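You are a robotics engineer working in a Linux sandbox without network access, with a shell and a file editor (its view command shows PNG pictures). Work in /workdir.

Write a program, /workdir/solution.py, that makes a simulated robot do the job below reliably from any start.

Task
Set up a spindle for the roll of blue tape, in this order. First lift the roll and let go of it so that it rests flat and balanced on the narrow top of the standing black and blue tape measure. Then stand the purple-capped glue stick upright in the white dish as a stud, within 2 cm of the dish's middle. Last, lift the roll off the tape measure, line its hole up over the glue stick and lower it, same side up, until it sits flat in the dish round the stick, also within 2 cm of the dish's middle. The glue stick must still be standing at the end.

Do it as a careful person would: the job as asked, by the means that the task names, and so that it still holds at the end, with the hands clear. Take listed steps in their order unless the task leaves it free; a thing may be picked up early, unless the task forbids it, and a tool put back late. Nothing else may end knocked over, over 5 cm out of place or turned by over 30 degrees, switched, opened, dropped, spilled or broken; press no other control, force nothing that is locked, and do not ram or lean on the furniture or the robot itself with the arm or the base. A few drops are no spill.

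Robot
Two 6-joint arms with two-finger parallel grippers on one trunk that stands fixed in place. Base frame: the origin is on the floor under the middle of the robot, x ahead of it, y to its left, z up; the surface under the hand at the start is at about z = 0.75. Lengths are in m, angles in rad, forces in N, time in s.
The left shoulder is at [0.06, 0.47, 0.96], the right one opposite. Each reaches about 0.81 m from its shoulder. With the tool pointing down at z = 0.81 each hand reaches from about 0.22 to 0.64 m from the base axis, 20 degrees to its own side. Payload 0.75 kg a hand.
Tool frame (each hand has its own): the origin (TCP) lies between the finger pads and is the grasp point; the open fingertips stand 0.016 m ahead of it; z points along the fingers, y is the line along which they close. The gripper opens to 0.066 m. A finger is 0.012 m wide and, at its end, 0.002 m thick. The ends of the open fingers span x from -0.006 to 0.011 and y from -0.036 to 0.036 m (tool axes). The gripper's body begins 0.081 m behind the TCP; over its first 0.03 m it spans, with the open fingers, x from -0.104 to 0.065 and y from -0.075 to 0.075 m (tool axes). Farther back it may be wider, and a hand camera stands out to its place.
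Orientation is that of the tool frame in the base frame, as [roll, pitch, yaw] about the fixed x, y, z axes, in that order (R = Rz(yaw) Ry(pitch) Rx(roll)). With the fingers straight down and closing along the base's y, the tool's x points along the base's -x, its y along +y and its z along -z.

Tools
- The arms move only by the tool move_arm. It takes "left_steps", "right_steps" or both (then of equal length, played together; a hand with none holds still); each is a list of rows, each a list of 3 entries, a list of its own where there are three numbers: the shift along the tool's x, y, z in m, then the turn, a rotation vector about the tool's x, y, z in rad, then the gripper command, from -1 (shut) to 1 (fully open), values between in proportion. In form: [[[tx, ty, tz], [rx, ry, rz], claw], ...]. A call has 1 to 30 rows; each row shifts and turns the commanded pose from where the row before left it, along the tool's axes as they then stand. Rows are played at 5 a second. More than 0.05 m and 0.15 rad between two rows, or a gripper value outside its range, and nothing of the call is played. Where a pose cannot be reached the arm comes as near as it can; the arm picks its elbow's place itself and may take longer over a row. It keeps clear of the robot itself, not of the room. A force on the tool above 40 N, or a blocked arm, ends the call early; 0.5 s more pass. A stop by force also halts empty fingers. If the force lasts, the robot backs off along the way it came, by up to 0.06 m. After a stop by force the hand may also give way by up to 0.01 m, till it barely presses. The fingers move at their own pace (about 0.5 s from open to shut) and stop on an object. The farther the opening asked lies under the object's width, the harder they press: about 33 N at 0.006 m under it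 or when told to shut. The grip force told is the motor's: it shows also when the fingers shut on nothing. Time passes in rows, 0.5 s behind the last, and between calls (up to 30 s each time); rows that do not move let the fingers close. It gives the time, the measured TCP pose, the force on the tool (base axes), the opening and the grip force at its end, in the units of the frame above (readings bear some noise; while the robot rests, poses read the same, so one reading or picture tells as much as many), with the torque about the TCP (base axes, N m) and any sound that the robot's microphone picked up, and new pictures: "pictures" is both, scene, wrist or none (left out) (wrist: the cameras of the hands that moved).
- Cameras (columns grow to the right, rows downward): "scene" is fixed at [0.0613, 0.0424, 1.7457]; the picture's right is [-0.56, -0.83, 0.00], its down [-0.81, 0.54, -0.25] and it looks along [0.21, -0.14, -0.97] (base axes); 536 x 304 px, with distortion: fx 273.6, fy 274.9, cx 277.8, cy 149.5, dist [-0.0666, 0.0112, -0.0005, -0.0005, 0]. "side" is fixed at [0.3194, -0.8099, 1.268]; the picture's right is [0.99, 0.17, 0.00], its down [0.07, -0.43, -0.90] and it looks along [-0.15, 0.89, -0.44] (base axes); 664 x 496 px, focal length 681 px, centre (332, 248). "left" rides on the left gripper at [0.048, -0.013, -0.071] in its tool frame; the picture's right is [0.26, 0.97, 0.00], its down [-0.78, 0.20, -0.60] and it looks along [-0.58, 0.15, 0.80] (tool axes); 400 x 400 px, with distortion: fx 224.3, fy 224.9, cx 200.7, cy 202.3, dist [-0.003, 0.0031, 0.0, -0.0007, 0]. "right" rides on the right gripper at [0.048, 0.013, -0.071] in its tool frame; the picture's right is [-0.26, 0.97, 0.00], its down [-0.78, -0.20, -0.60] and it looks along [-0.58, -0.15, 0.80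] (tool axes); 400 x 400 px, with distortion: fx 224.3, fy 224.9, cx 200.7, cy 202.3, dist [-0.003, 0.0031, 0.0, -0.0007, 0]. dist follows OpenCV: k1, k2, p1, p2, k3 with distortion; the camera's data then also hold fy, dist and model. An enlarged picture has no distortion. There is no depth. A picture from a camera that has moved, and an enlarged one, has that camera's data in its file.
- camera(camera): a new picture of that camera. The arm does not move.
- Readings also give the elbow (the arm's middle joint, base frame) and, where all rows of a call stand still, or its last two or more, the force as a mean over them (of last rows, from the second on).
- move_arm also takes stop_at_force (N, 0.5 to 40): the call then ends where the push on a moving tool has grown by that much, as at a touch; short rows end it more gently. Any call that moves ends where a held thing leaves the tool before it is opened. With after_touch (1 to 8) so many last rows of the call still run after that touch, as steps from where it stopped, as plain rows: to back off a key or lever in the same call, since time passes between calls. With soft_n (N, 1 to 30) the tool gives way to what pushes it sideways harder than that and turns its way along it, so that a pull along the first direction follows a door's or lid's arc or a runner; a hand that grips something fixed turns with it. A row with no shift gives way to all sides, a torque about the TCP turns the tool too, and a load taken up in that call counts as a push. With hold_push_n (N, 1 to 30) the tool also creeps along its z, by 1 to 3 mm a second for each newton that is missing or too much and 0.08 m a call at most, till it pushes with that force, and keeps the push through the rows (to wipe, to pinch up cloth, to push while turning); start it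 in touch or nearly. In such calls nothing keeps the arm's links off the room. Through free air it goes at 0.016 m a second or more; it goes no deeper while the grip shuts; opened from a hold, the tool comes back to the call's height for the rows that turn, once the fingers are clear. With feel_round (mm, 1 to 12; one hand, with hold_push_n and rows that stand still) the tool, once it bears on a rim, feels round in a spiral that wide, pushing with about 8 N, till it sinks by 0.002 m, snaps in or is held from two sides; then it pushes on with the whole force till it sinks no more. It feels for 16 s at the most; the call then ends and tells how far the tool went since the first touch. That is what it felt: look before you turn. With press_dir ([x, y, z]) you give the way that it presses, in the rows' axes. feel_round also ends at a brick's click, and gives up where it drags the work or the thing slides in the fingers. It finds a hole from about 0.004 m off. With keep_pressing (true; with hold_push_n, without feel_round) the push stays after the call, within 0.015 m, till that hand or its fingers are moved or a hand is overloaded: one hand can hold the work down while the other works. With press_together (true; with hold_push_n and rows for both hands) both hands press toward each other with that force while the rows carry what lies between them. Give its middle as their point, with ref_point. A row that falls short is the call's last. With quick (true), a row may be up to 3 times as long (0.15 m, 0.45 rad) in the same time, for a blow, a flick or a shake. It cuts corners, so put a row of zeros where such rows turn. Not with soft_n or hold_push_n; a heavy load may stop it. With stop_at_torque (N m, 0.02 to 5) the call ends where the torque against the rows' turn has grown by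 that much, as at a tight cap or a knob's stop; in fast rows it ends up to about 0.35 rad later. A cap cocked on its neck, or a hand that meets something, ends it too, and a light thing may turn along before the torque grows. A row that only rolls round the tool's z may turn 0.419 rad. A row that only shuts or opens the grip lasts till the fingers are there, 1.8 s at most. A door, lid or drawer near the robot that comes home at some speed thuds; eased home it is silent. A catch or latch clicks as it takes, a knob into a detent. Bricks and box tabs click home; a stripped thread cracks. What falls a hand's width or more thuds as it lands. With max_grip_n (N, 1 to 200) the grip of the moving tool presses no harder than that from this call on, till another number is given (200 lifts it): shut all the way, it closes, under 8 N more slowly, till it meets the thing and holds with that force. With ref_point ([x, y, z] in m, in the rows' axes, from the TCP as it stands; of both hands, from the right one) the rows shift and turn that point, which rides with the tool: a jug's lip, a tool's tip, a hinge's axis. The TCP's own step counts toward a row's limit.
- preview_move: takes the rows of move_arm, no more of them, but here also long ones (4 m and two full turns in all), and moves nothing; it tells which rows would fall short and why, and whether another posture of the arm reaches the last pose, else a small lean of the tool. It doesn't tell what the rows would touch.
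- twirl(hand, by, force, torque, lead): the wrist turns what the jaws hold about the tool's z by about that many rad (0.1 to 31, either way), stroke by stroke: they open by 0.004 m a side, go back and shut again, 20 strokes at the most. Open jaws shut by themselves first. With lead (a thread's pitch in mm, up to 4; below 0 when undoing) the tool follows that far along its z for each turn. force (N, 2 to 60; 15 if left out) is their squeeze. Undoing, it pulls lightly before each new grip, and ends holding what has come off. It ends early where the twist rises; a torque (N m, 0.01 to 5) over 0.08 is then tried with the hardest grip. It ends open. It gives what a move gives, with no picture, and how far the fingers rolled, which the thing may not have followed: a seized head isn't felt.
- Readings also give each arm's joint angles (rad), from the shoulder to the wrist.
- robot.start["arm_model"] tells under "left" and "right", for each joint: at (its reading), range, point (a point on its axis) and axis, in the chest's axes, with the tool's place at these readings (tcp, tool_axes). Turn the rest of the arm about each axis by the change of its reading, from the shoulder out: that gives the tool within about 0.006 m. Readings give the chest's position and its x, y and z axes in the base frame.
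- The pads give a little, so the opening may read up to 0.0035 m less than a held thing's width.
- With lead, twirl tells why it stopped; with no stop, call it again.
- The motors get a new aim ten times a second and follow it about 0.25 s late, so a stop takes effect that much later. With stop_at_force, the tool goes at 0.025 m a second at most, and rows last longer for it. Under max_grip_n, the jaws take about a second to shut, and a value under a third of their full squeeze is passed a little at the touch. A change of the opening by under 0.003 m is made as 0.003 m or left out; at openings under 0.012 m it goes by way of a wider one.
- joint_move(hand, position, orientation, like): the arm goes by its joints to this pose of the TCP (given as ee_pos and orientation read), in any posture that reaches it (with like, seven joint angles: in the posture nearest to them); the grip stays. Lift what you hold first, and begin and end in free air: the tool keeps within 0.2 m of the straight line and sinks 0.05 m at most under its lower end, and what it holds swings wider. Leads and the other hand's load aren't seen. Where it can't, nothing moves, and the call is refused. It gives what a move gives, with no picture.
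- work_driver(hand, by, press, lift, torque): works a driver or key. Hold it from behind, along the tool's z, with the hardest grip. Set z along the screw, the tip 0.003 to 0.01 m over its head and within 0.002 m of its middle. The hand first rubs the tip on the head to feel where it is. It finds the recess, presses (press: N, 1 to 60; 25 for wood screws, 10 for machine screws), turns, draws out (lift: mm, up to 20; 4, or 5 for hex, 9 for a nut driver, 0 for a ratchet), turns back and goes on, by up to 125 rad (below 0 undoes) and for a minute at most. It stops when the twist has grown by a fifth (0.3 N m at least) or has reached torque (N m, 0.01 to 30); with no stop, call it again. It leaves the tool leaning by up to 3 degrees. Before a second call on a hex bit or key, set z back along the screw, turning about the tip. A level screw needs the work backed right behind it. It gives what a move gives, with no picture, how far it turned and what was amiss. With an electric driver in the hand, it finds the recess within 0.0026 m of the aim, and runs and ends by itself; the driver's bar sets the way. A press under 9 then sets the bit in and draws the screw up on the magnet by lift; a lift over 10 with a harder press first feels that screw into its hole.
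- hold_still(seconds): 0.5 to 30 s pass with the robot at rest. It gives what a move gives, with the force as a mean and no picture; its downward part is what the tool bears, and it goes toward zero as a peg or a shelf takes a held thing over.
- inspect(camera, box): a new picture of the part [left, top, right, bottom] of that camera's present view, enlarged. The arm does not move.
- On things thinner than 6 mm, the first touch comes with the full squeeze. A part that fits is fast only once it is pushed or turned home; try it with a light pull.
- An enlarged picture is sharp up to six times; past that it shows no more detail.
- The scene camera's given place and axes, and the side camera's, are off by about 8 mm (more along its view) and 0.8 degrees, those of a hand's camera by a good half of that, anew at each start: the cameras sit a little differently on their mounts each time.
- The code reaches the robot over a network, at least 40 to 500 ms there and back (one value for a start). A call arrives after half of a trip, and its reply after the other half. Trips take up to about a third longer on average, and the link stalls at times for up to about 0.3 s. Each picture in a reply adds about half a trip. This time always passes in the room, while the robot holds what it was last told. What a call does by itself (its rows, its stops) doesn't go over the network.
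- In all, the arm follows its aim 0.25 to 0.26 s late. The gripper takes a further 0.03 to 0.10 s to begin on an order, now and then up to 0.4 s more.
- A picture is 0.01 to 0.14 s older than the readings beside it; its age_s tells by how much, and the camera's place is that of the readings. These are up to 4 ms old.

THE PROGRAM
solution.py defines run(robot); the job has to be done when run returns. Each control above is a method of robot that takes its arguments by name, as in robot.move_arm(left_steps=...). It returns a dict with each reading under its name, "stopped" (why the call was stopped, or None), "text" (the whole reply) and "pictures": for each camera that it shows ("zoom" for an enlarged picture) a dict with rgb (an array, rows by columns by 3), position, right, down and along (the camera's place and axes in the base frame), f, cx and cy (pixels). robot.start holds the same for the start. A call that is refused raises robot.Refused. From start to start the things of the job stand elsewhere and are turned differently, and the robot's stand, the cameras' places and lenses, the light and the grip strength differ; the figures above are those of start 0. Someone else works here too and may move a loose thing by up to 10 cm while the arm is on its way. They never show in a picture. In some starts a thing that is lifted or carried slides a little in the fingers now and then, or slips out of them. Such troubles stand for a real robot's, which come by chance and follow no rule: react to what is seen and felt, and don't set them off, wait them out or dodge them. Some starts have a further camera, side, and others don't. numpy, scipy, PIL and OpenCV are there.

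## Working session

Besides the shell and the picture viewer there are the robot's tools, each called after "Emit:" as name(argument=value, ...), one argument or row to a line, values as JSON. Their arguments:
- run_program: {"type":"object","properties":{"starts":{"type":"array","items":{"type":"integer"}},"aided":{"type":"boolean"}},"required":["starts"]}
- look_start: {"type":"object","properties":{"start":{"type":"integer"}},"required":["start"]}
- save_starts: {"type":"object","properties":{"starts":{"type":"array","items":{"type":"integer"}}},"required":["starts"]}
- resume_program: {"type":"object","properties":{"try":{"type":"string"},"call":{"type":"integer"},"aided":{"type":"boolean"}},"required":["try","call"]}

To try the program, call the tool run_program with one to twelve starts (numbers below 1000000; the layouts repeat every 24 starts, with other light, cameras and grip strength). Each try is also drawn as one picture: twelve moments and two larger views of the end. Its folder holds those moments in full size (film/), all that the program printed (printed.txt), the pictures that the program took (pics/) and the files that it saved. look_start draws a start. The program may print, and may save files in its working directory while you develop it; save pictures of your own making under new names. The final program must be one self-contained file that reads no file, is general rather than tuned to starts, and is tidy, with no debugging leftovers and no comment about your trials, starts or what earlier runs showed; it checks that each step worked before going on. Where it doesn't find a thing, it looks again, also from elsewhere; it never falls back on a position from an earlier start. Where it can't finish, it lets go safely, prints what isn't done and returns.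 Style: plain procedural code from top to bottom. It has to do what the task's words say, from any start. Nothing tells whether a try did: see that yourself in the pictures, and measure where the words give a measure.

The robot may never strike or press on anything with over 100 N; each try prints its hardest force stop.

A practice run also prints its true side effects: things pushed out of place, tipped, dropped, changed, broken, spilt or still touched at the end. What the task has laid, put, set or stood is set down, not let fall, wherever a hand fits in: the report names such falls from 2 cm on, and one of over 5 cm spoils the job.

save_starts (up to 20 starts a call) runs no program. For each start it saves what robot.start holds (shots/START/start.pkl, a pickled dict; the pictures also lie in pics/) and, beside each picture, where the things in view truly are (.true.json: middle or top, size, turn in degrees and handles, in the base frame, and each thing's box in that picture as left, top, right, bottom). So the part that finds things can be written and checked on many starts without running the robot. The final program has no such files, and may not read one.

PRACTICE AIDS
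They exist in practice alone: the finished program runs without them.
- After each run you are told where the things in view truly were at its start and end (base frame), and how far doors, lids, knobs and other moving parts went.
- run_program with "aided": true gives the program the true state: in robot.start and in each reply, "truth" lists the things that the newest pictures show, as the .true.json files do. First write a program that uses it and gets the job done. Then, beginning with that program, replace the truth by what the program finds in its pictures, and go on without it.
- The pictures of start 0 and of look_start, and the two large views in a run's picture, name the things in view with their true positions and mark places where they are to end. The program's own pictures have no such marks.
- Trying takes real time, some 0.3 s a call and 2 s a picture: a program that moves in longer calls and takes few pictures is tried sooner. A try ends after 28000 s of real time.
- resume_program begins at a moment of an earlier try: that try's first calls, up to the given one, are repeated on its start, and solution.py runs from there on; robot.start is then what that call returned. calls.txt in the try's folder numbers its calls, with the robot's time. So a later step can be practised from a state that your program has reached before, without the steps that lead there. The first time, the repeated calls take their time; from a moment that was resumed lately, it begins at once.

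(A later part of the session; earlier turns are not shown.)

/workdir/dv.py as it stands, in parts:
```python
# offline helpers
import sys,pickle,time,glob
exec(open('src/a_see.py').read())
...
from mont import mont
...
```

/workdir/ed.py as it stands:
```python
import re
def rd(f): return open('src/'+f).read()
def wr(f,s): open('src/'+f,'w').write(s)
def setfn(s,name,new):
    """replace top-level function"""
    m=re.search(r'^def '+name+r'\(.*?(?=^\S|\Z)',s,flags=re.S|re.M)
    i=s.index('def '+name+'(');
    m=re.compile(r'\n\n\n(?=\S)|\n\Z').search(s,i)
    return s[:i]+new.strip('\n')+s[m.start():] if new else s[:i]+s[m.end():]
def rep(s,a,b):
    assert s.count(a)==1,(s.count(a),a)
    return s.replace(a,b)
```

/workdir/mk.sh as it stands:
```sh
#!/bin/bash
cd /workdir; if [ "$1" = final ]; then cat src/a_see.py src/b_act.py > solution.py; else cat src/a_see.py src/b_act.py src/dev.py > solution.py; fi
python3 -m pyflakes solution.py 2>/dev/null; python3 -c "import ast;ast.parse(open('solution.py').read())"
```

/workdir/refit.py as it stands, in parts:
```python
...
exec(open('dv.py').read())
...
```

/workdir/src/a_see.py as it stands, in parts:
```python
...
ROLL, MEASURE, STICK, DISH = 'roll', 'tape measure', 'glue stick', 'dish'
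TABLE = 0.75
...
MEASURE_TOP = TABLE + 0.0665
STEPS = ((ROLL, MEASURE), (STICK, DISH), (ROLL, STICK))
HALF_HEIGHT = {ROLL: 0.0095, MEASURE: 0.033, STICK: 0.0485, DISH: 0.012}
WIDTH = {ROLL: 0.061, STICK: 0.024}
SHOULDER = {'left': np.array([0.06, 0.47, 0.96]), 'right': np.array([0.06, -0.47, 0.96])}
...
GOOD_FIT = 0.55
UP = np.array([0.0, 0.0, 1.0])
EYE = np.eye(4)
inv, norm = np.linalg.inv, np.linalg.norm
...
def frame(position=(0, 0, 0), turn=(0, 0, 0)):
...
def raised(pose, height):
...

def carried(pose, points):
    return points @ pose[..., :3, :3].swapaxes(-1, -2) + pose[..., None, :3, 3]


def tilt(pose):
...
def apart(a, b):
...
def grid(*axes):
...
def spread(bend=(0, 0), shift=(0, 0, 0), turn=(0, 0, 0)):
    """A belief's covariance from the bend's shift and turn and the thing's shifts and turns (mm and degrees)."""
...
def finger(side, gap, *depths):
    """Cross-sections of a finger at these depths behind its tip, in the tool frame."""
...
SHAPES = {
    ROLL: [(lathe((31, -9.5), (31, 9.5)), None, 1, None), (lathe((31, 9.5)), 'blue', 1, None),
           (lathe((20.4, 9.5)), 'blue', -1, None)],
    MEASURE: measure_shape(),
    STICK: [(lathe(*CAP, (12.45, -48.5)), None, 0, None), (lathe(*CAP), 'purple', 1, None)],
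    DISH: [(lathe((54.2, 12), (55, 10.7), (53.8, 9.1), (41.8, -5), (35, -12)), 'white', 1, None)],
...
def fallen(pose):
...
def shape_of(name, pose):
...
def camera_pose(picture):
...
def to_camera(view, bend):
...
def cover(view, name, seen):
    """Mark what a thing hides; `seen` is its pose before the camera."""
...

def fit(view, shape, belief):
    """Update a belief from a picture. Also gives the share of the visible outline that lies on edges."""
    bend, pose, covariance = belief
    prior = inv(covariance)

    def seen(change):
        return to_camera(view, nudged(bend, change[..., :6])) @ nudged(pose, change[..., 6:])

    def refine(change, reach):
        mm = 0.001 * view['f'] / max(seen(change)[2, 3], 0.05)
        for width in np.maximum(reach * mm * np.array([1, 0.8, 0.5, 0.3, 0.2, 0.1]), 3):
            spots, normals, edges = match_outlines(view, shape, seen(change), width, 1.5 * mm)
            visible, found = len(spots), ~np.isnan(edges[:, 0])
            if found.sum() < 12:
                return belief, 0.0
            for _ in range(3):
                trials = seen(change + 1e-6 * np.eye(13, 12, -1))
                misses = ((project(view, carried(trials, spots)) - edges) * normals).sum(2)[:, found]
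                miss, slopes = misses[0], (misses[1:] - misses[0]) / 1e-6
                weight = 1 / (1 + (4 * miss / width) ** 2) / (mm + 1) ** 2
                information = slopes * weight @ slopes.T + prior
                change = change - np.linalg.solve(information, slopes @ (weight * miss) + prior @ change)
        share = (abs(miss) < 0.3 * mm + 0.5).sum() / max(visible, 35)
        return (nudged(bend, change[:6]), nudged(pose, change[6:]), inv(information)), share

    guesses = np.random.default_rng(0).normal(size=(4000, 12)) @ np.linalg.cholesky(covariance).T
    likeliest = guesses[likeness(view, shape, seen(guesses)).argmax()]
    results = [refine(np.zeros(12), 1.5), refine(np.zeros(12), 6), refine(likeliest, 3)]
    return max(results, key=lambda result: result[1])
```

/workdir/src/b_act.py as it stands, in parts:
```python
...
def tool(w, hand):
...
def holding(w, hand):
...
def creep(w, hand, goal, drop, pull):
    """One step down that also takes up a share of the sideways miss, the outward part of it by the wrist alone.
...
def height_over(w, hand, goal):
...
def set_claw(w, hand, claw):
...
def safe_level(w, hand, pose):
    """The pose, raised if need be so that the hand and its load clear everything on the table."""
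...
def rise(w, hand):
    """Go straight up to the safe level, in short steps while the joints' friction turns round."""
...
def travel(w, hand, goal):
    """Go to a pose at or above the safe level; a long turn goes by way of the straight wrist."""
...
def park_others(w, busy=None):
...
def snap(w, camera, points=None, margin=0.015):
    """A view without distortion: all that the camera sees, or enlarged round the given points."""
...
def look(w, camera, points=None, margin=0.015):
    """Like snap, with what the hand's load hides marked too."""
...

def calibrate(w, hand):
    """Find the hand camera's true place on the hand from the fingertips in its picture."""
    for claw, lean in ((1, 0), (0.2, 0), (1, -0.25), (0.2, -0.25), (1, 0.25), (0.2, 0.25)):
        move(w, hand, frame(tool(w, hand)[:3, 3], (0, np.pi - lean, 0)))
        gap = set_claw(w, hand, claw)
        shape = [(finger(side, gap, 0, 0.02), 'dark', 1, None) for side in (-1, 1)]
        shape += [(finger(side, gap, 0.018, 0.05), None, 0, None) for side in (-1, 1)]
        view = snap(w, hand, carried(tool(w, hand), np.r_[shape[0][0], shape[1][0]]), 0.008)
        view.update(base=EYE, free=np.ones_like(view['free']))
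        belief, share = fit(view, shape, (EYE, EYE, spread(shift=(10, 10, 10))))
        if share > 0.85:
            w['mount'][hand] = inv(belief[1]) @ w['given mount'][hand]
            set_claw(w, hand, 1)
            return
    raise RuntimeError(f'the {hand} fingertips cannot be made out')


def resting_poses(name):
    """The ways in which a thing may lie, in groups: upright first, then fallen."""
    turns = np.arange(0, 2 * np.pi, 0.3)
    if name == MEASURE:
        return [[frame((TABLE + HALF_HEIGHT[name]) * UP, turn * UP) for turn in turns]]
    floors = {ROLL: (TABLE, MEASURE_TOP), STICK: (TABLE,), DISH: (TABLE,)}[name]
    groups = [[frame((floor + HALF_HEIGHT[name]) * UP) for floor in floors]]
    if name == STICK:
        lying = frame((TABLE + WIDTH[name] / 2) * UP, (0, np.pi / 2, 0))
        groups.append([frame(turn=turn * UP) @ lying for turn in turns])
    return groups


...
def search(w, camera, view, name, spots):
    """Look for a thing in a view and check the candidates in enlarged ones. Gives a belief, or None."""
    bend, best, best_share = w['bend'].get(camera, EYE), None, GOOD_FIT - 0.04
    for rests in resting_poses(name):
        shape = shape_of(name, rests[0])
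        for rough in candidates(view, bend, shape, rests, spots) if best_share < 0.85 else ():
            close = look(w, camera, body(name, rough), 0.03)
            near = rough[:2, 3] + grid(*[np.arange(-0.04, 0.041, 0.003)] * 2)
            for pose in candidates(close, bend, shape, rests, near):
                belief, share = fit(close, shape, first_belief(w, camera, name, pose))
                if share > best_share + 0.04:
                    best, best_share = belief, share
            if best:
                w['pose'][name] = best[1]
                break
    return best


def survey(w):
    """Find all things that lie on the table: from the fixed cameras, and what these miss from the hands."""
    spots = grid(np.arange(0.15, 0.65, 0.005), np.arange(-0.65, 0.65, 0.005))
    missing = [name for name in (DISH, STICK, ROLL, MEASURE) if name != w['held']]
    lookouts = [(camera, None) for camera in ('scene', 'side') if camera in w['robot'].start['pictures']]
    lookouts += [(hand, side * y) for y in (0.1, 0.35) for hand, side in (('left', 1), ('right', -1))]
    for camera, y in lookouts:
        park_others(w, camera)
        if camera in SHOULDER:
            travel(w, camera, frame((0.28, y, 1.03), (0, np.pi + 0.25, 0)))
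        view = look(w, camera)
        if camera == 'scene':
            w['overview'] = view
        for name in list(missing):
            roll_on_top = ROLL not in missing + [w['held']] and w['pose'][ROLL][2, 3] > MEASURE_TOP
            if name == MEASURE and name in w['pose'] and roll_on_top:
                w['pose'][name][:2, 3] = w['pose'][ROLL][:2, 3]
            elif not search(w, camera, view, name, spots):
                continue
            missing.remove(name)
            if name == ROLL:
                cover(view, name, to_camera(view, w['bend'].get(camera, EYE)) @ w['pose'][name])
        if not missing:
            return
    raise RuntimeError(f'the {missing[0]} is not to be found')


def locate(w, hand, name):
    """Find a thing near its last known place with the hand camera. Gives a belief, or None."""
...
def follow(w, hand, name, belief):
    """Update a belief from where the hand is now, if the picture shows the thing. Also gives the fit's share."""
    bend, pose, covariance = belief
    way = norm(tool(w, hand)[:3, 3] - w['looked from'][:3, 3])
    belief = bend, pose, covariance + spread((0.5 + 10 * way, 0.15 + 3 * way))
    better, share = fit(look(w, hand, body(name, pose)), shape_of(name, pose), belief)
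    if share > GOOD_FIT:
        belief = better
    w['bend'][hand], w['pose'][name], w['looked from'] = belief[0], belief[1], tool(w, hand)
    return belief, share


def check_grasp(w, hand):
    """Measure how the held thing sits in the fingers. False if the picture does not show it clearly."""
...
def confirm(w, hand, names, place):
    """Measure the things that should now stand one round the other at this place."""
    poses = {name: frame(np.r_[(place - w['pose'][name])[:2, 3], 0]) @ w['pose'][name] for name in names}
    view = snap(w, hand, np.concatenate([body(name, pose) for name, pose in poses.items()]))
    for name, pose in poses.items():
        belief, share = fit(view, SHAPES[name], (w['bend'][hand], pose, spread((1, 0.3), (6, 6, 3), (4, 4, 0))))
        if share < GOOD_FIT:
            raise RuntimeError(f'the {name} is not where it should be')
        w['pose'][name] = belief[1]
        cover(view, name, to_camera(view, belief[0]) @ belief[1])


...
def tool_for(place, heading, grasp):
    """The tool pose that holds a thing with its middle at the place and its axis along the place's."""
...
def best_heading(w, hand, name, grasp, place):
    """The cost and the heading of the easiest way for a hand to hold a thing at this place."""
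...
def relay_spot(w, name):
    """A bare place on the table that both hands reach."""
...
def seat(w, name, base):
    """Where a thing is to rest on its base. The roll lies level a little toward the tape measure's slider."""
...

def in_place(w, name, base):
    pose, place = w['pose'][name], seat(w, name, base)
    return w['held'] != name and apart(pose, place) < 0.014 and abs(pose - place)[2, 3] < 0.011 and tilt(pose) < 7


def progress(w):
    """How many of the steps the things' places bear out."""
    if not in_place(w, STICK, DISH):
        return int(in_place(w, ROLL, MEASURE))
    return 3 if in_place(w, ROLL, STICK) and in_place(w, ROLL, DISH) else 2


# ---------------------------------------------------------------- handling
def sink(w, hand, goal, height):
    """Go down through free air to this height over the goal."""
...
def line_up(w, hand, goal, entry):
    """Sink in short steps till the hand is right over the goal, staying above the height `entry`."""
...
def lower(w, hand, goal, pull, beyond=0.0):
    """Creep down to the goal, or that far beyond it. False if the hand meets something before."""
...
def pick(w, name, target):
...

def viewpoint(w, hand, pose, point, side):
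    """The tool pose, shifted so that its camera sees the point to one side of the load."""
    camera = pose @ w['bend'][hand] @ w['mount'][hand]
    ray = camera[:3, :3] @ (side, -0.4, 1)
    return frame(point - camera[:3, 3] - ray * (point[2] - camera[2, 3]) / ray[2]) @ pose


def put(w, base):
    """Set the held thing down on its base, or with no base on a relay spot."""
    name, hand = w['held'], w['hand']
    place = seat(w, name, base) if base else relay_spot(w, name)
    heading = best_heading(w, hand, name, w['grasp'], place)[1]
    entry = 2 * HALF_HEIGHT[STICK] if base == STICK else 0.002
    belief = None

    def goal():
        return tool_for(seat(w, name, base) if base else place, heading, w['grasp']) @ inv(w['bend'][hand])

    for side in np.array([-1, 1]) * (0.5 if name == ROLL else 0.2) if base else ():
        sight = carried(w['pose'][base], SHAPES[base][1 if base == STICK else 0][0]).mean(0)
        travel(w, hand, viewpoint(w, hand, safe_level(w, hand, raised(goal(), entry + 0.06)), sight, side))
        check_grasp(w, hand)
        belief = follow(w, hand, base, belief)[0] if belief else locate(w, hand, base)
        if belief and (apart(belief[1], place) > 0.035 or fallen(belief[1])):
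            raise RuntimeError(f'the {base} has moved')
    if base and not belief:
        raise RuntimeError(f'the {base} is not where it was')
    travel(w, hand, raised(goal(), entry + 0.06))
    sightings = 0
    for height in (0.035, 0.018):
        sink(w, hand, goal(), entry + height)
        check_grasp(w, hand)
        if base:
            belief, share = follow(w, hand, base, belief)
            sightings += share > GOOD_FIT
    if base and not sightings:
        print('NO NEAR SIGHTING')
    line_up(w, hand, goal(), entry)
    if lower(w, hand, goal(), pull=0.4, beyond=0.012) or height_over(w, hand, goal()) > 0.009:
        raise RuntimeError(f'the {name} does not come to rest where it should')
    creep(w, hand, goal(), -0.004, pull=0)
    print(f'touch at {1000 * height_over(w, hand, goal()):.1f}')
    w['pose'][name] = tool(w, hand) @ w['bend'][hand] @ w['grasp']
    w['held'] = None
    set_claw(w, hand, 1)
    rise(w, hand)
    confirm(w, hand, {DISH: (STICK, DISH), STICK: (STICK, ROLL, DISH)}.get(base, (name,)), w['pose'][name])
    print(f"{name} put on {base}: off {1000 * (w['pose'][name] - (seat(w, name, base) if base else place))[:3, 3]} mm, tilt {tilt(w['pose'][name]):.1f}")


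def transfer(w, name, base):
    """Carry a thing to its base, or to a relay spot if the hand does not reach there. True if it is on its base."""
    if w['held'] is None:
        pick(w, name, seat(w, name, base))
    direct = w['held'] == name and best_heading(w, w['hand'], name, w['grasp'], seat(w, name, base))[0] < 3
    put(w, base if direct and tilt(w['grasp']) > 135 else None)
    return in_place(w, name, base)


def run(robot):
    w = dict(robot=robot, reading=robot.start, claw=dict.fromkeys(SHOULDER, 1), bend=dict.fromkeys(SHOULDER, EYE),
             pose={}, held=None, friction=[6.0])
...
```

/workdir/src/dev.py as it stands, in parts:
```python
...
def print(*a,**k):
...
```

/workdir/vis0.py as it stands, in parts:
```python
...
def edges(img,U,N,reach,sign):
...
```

```bash
cd /workdir; cat > e1.py <<'E'
exec(open('ed.py').read())
s=rd('a_see.py')
s=rep(s,'''def fit(view, shape, belief):
    """Update a belief from a picture. Also gives the share of the visible outline that lies on edges."""''',
'''def fit(view, shape, belief, least=35):
    """Update a belief from a picture. Also gives the share of the visible outline points that lie on edges,
    counted out of no fewer than `least`."""''')
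s=rep(s,"max(visible, 35)","max(visible, least)")
wr('a_see.py',s)
s=rd('b_act.py')
s=setfn(s,'calibrate','''
def look_out(w, hand, across):
    """Hold a hand camera over the table, this far to the hand's own side."""
    park_others(w, hand)
    travel(w, hand, frame((0.28, across * np.sign(SHOULDER[hand][1]), 1.03), (0, np.pi + 0.25, 0)))


def calibrate(w, hand):
    """Find the hand camera's true place on the hand from the fingertips, seen against the bare table."""
    for across, claw in grid((0.3, 0.2, 0.4, 0.1), (1, 0.2)).tolist():
        look_out(w, hand, across)
        gap = set_claw(w, hand, claw)
        shape = [(finger(side, gap, 0, 0.02), 'dark', 1, None) for side in (-1, 1)]
        shape += [(finger(side, gap, 0.018, 0.05), None, 0, None) for side in (-1, 1)]
        view = snap(w, hand, carried(tool(w, hand), np.r_[shape[0][0], shape[1][0]]), 0.008)
        view.update(base=EYE, free=np.ones_like(view['free']))
        belief, share = fit(view, shape, (EYE, EYE, spread(shift=(10, 10, 10))))
        if share > 0.85:
            w['mount'][hand] = inv(belief[1]) @ w['given mount'][hand]
            w['bend'][hand] = EYE
            set_claw(w, hand, 1)
            return
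    raise RuntimeError(f'the {hand} fingertips cannot be made out')
''')
s=setfn(s,'resting_poses','''
def resting_poses(name):
    """The ways in which a thing may lie, in groups that differ only by a turn about the vertical."""
    turns = [frame(turn=turn * UP) for turn in np.arange(0, 2 * np.pi, 0.3)]
    upright = frame((TABLE + HALF_HEIGHT[name]) * UP)
    if name == MEASURE:
        return [turns @ upright]
    if name == STICK:
        return [[upright], turns @ frame((TABLE + WIDTH[name] / 2) * UP, (0, np.pi / 2, 0))]
    return [[upright], [raised(upright, MEASURE_TOP - TABLE)]] if name == ROLL else [[upright]]
''')
s=rep(s,'''            if best:
                w['pose'][name] = best[1]
                break
    return best''','''            if best_share > 0.7:
                break
    if best:
        w['pose'][name] = best[1]
    return best''')
s=setfn(s,'survey','''
def survey(w):
    """Find all things that lie on the table: from the fixed cameras, and what these miss from the hands."""
    spots = grid(np.arange(0.15, 0.65, 0.005), np.arange(-0.65, 0.65, 0.005))
    names = [name for name in (DISH, STICK, ROLL, MEASURE) if name != w['held']]
    missing = list(names)
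    lookouts = [(camera, None) for camera in ('scene', 'side') if camera in w['robot'].start['pictures']]
    for camera, across in lookouts + [(hand, across) for across in (0.1, 0.35) for hand in SHOULDER]:
        if across:
            look_out(w, camera, across)
        else:
            park_others(w)
        view = look(w, camera)
        if camera == 'scene':
            w['overview'] = view
        for name in names:
            if name == MEASURE and name in w['pose'] and ROLL in names and w['pose'][ROLL][2, 3] > MEASURE_TOP:
                w['pose'][name] = moved_to(w['pose'][name], w['pose'][ROLL])
            elif not search(w, camera, view, name, spots):
                continue
            missing = [other for other in missing if other != name]
            if name == ROLL:
                cover(view, name, to_camera(view, w['bend'].get(camera, EYE)) @ w['pose'][name])
        if not missing:
            return
    raise RuntimeError(f'the {missing[0]} is not to be found')
''')
s=rep(s,"shape_of(name, pose), belief)\n    if share > GOOD_FIT:\n        belief = better","shape_of(name, pose), belief, least=18)\n    if share > GOOD_FIT:\n        belief = better")
s=rep(s,"poses = {name: frame(np.r_[(place - w['pose'][name])[:2, 3], 0]) @ w['pose'][name] for name in names}","poses = {name: moved_to(w['pose'][name], place) for name in names}")
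s=setfn(s,'in_place','''
def in_place(w, name, base, slack):
    pose, place = w['pose'][name], seat(w, name, base)
    return w['held'] != name and apart(pose, place) < slack and abs(pose - place)[2, 3] < 0.011 and tilt(pose) < 7
''')
s=setfn(s,'progress','''
def progress(w):
    """How many of the steps the survey bears out."""
    if not in_place(w, STICK, DISH, 0.025):
        return int(in_place(w, ROLL, MEASURE, 0.025))
    return 2 + in_place(w, ROLL, STICK, 0.025)
''')
s=setfn(s,'viewpoint','''
def viewpoint(w, hand, pose, point, spot):
    """The tool pose, shifted so that its camera sees the point at this spot of its picture."""
    camera = pose @ w['bend'][hand] @ w['mount'][hand]
    ray = camera[:3, :3] @ (*spot, 1)
    return frame(point - camera[:3, 3] - ray * (point[2] - camera[2, 3]) / ray[2]) @ pose


def size_up(w, hand, base, above):
    """Measure the base past the load, from both sides of the pose above it. Gives a belief."""
    expected, belief = w['pose'][base], None
    across, up = (0.2, 0.4) if base == DISH else (0.55, 0.55)
    for side in (-1, 1, -1):
        sight = carried(w['pose'][base], SHAPES[base][1 if base == STICK else 0][0]).mean(0)
        travel(w, hand, viewpoint(w, hand, safe_level(w, hand, above), sight, (side * across, -up)))
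        if belief:
            belief, share = follow(w, hand, base, belief)
            if share > GOOD_FIT:
                return belief
        check_grasp(w, hand)
        belief = locate(w, hand, base)
        if belief and (apart(belief[1], expected) > 0.04 or fallen(belief[1])):
            break
    raise RuntimeError(f'the {base} is not where it was')
''')
s=setfn(s,'put','''
def put(w, base):
    """Set the held thing down on its base, or with no base on a relay spot."""
    name, hand = w['held'], w['hand']
    place = seat(w, name, base) if base else relay_spot(w, name)
    heading = best_heading(w, hand, name, w['grasp'], place)[1]
    entry = 2 * HALF_HEIGHT[STICK] if base == STICK else 0.002

    def goal():
        return tool_for(seat(w, name, base) if base else place, heading, w['grasp']) @ inv(w['bend'][hand])

    belief = size_up(w, hand, base, raised(goal(), entry + 0.06)) if base else None
    travel(w, hand, raised(goal(), entry + 0.06))
    sighted = not base
    for height in (0.05, 0.035, 0.022, 0.012):
        sink(w, hand, goal(), entry + height)
        check_grasp(w, hand)
        if base:
            belief, share = follow(w, hand, base, belief)
            sighted = share > GOOD_FIT or (sighted and base == STICK)
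    if not sighted:
        raise RuntimeError(f'the {base} is not where it was')
    if base:
        line_up(w, hand, goal(), entry)
    if lower(w, hand, goal(), pull=0.4, beyond=0.012) or height_over(w, hand, goal()) > 0.009:
        raise RuntimeError(f'the {name} does not come to rest where it should')
    creep(w, hand, goal(), -0.004, pull=0)
    print(f'touch at {1000 * height_over(w, hand, goal()):.1f}')
    w['pose'][name] = tool(w, hand) @ w['bend'][hand] @ w['grasp']
    w['held'] = None
    set_claw(w, hand, 1)
    rise(w, hand)
    confirm(w, hand, {DISH: (STICK, DISH), STICK: (STICK, ROLL, DISH)}.get(base, (name,)), w['pose'][name])
    print(f"{name} put on {base}: off {1000 * (w['pose'][name] - (seat(w, name, base) if base else place))[:3, 3]} mm, tilt {tilt(w['pose'][name]):.1f}")
''')
s=setfn(s,'transfer','''
def transfer(w, name, base):
    """Carry a thing to its base, or to a relay spot if the hand does not reach there. True if it is on its base."""
    if w['held'] is None:
        pick(w, name, seat(w, name, base))
    direct = w['held'] == name and best_heading(w, w['hand'], name, w['grasp'], seat(w, name, base))[0] < 3
    put(w, base if direct and tilt(w['grasp']) > 135 else None)
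    if base == STICK and not in_place(w, name, DISH, 0.016):
        return False
    return in_place(w, name, base, 0.008 if base == DISH else 0.012)
''')
s=setfn(s,'run','''
def attempt(w, action, *arguments):
    """Do something that may go wrong. Gives its result, or None after saying what went wrong."""
    try:
        return action(w, *arguments)
    except (RuntimeError, w['robot'].Refused) as trouble:
        print(f'Setback: {trouble}.')
        for hand in SHOULDER:
            if w['claw'][hand] < 1 and not holding(w, hand):
                set_claw(w, hand, 1)


def work(w):
    """Look at the table and go on with the first step that is still open. True once none is left."""
    for hand in SHOULDER:
        if hand not in w['bend']:
            calibrate(w, hand)
    survey(w)
    if progress(w) < w['done']:
        print('DEMOTED', w['done'], progress(w))
    w['done'] = min(w['done'], progress(w))
    if w['done'] == len(STEPS):
        return True
    w['done'] += transfer(w, *STEPS[w['done']])
    return False


def run(robot):
    w = dict(robot=robot, reading=robot.start, claw=dict.fromkeys(SHOULDER, 1), bend={}, pose={}, held=None,
             friction=[6.0], done=0)
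    w['given mount'] = {hand: inv(tool(w, hand)) @ camera_pose(robot.start['pictures'][hand]) for hand in SHOULDER}
    w['mount'] = dict(w['given mount'])
    for _ in range(12):
        if attempt(w, work):
            print('The spindle is set up.')
            return
    for _ in range(3):
        if w['held']:
            attempt(w, put, None)
    attempt(w, park_others)
    for name, base in STEPS[w['done']:]:
        print(f'Not done: putting the {name} on the {base}.')
''')
wr('b_act.py',s)
s=rd('a_see.py')
s=rep(s,'''def carried(pose, points):''','''def moved_to(pose, place):
    """The pose, slid along the table to the place."""
    return frame((place - pose)[:3, 3] * (1, 1, 0)) @ pose


def carried(pose, points):''')
wr('a_see.py',s)
E
python3 e1.py; ./mk.sh; python3 refit.py "tape measure" follow 013_start{1,2,3,6,8} 011_start{1,2,4,5} 2>&1 | tail -30
```

```text
013_start1 66 follow 0.54 -> 0.74 [ 0.5 -0.4 -0.7]
013_start1 68 follow 0.54 -> 0.95 [ 1.6 -0.6 -2.8]
013_start1 70 follow 0.70 -> 0.93 [ -1.5 -10.    0.3]
013_start2 25 follow 0.67 -> 0.65 [ 0.1 -0.8 -1.7]
013_start2 27 follow 0.53 -> 0.73 [ 0.2 -0.1 -0.2]
013_start2 29 follow 0.61 -> 0.75 [-6.3 11.2  1.8]
013_start2 192 follow 0.58 -> 0.75 [ 0.3 -0.  -0.4]
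013_start2 194 follow 0.65 -> 0.78 [-6.9 11.1  0.5]
013_start2 386 follow 0.75 -> 0.81 [-4.1 14.3 -0.1]
013_start3 23 follow 0.60 -> 0.84 [-0.6  0.2 -0.2]
013_start3 25 follow 0.81 -> 0.94 [-0.2 -0.1 -0.2]
013_start3 27 follow 0.77 -> 0.87 [  7.7 -14.2  -3.2]
013_start6 88 follow 0.52 -> 0.75 [-0.3  0.6  1.3]
013_start6 90 follow 0.63 -> 0.87 [ 0.3  0.1 -0.9]
013_start6 92 follow 0.70 -> 0.88 [ 3.9 14.6 -0.3]
013_start8 50 follow 0.65 -> 0.87 [ 0.4 -0.3 -0.8]
013_start8 52 follow 0.79 -> 0.96 [16.1  4.6 -2.3]
013_start8 54 follow 0.52 -> 0.12 [-17.   -4.7   1.6]
011_start2 25 follow 0.71 -> 0.70 [-8.1  4.6  1.6]
011_start2 27 follow 0.51 -> 0.18 [ 7.8 -6.3 -2.7]
011_start2 29 follow 0.51 -> 0.26 [ 2.8 -3.6 -2.1]
011_start4 37 follow 0.72 -> 0.66 [ 0.8 -0.9 -1.6]
011_start4 41 follow 0.80 -> 0.76 [ 4.1  2.5 -1.4]
011_start5 25 follow 0.73 -> 0.87 [ 0.2 -0.2 -0. ]
011_start5 27 follow 0.73 -> 0.79 [-11.1   8.3  -0.1]
011_start5 29 follow 0.51 -> 0.09 [11. -8.  0.]
33 [0.6 0.7] [0.7 0.8]
```

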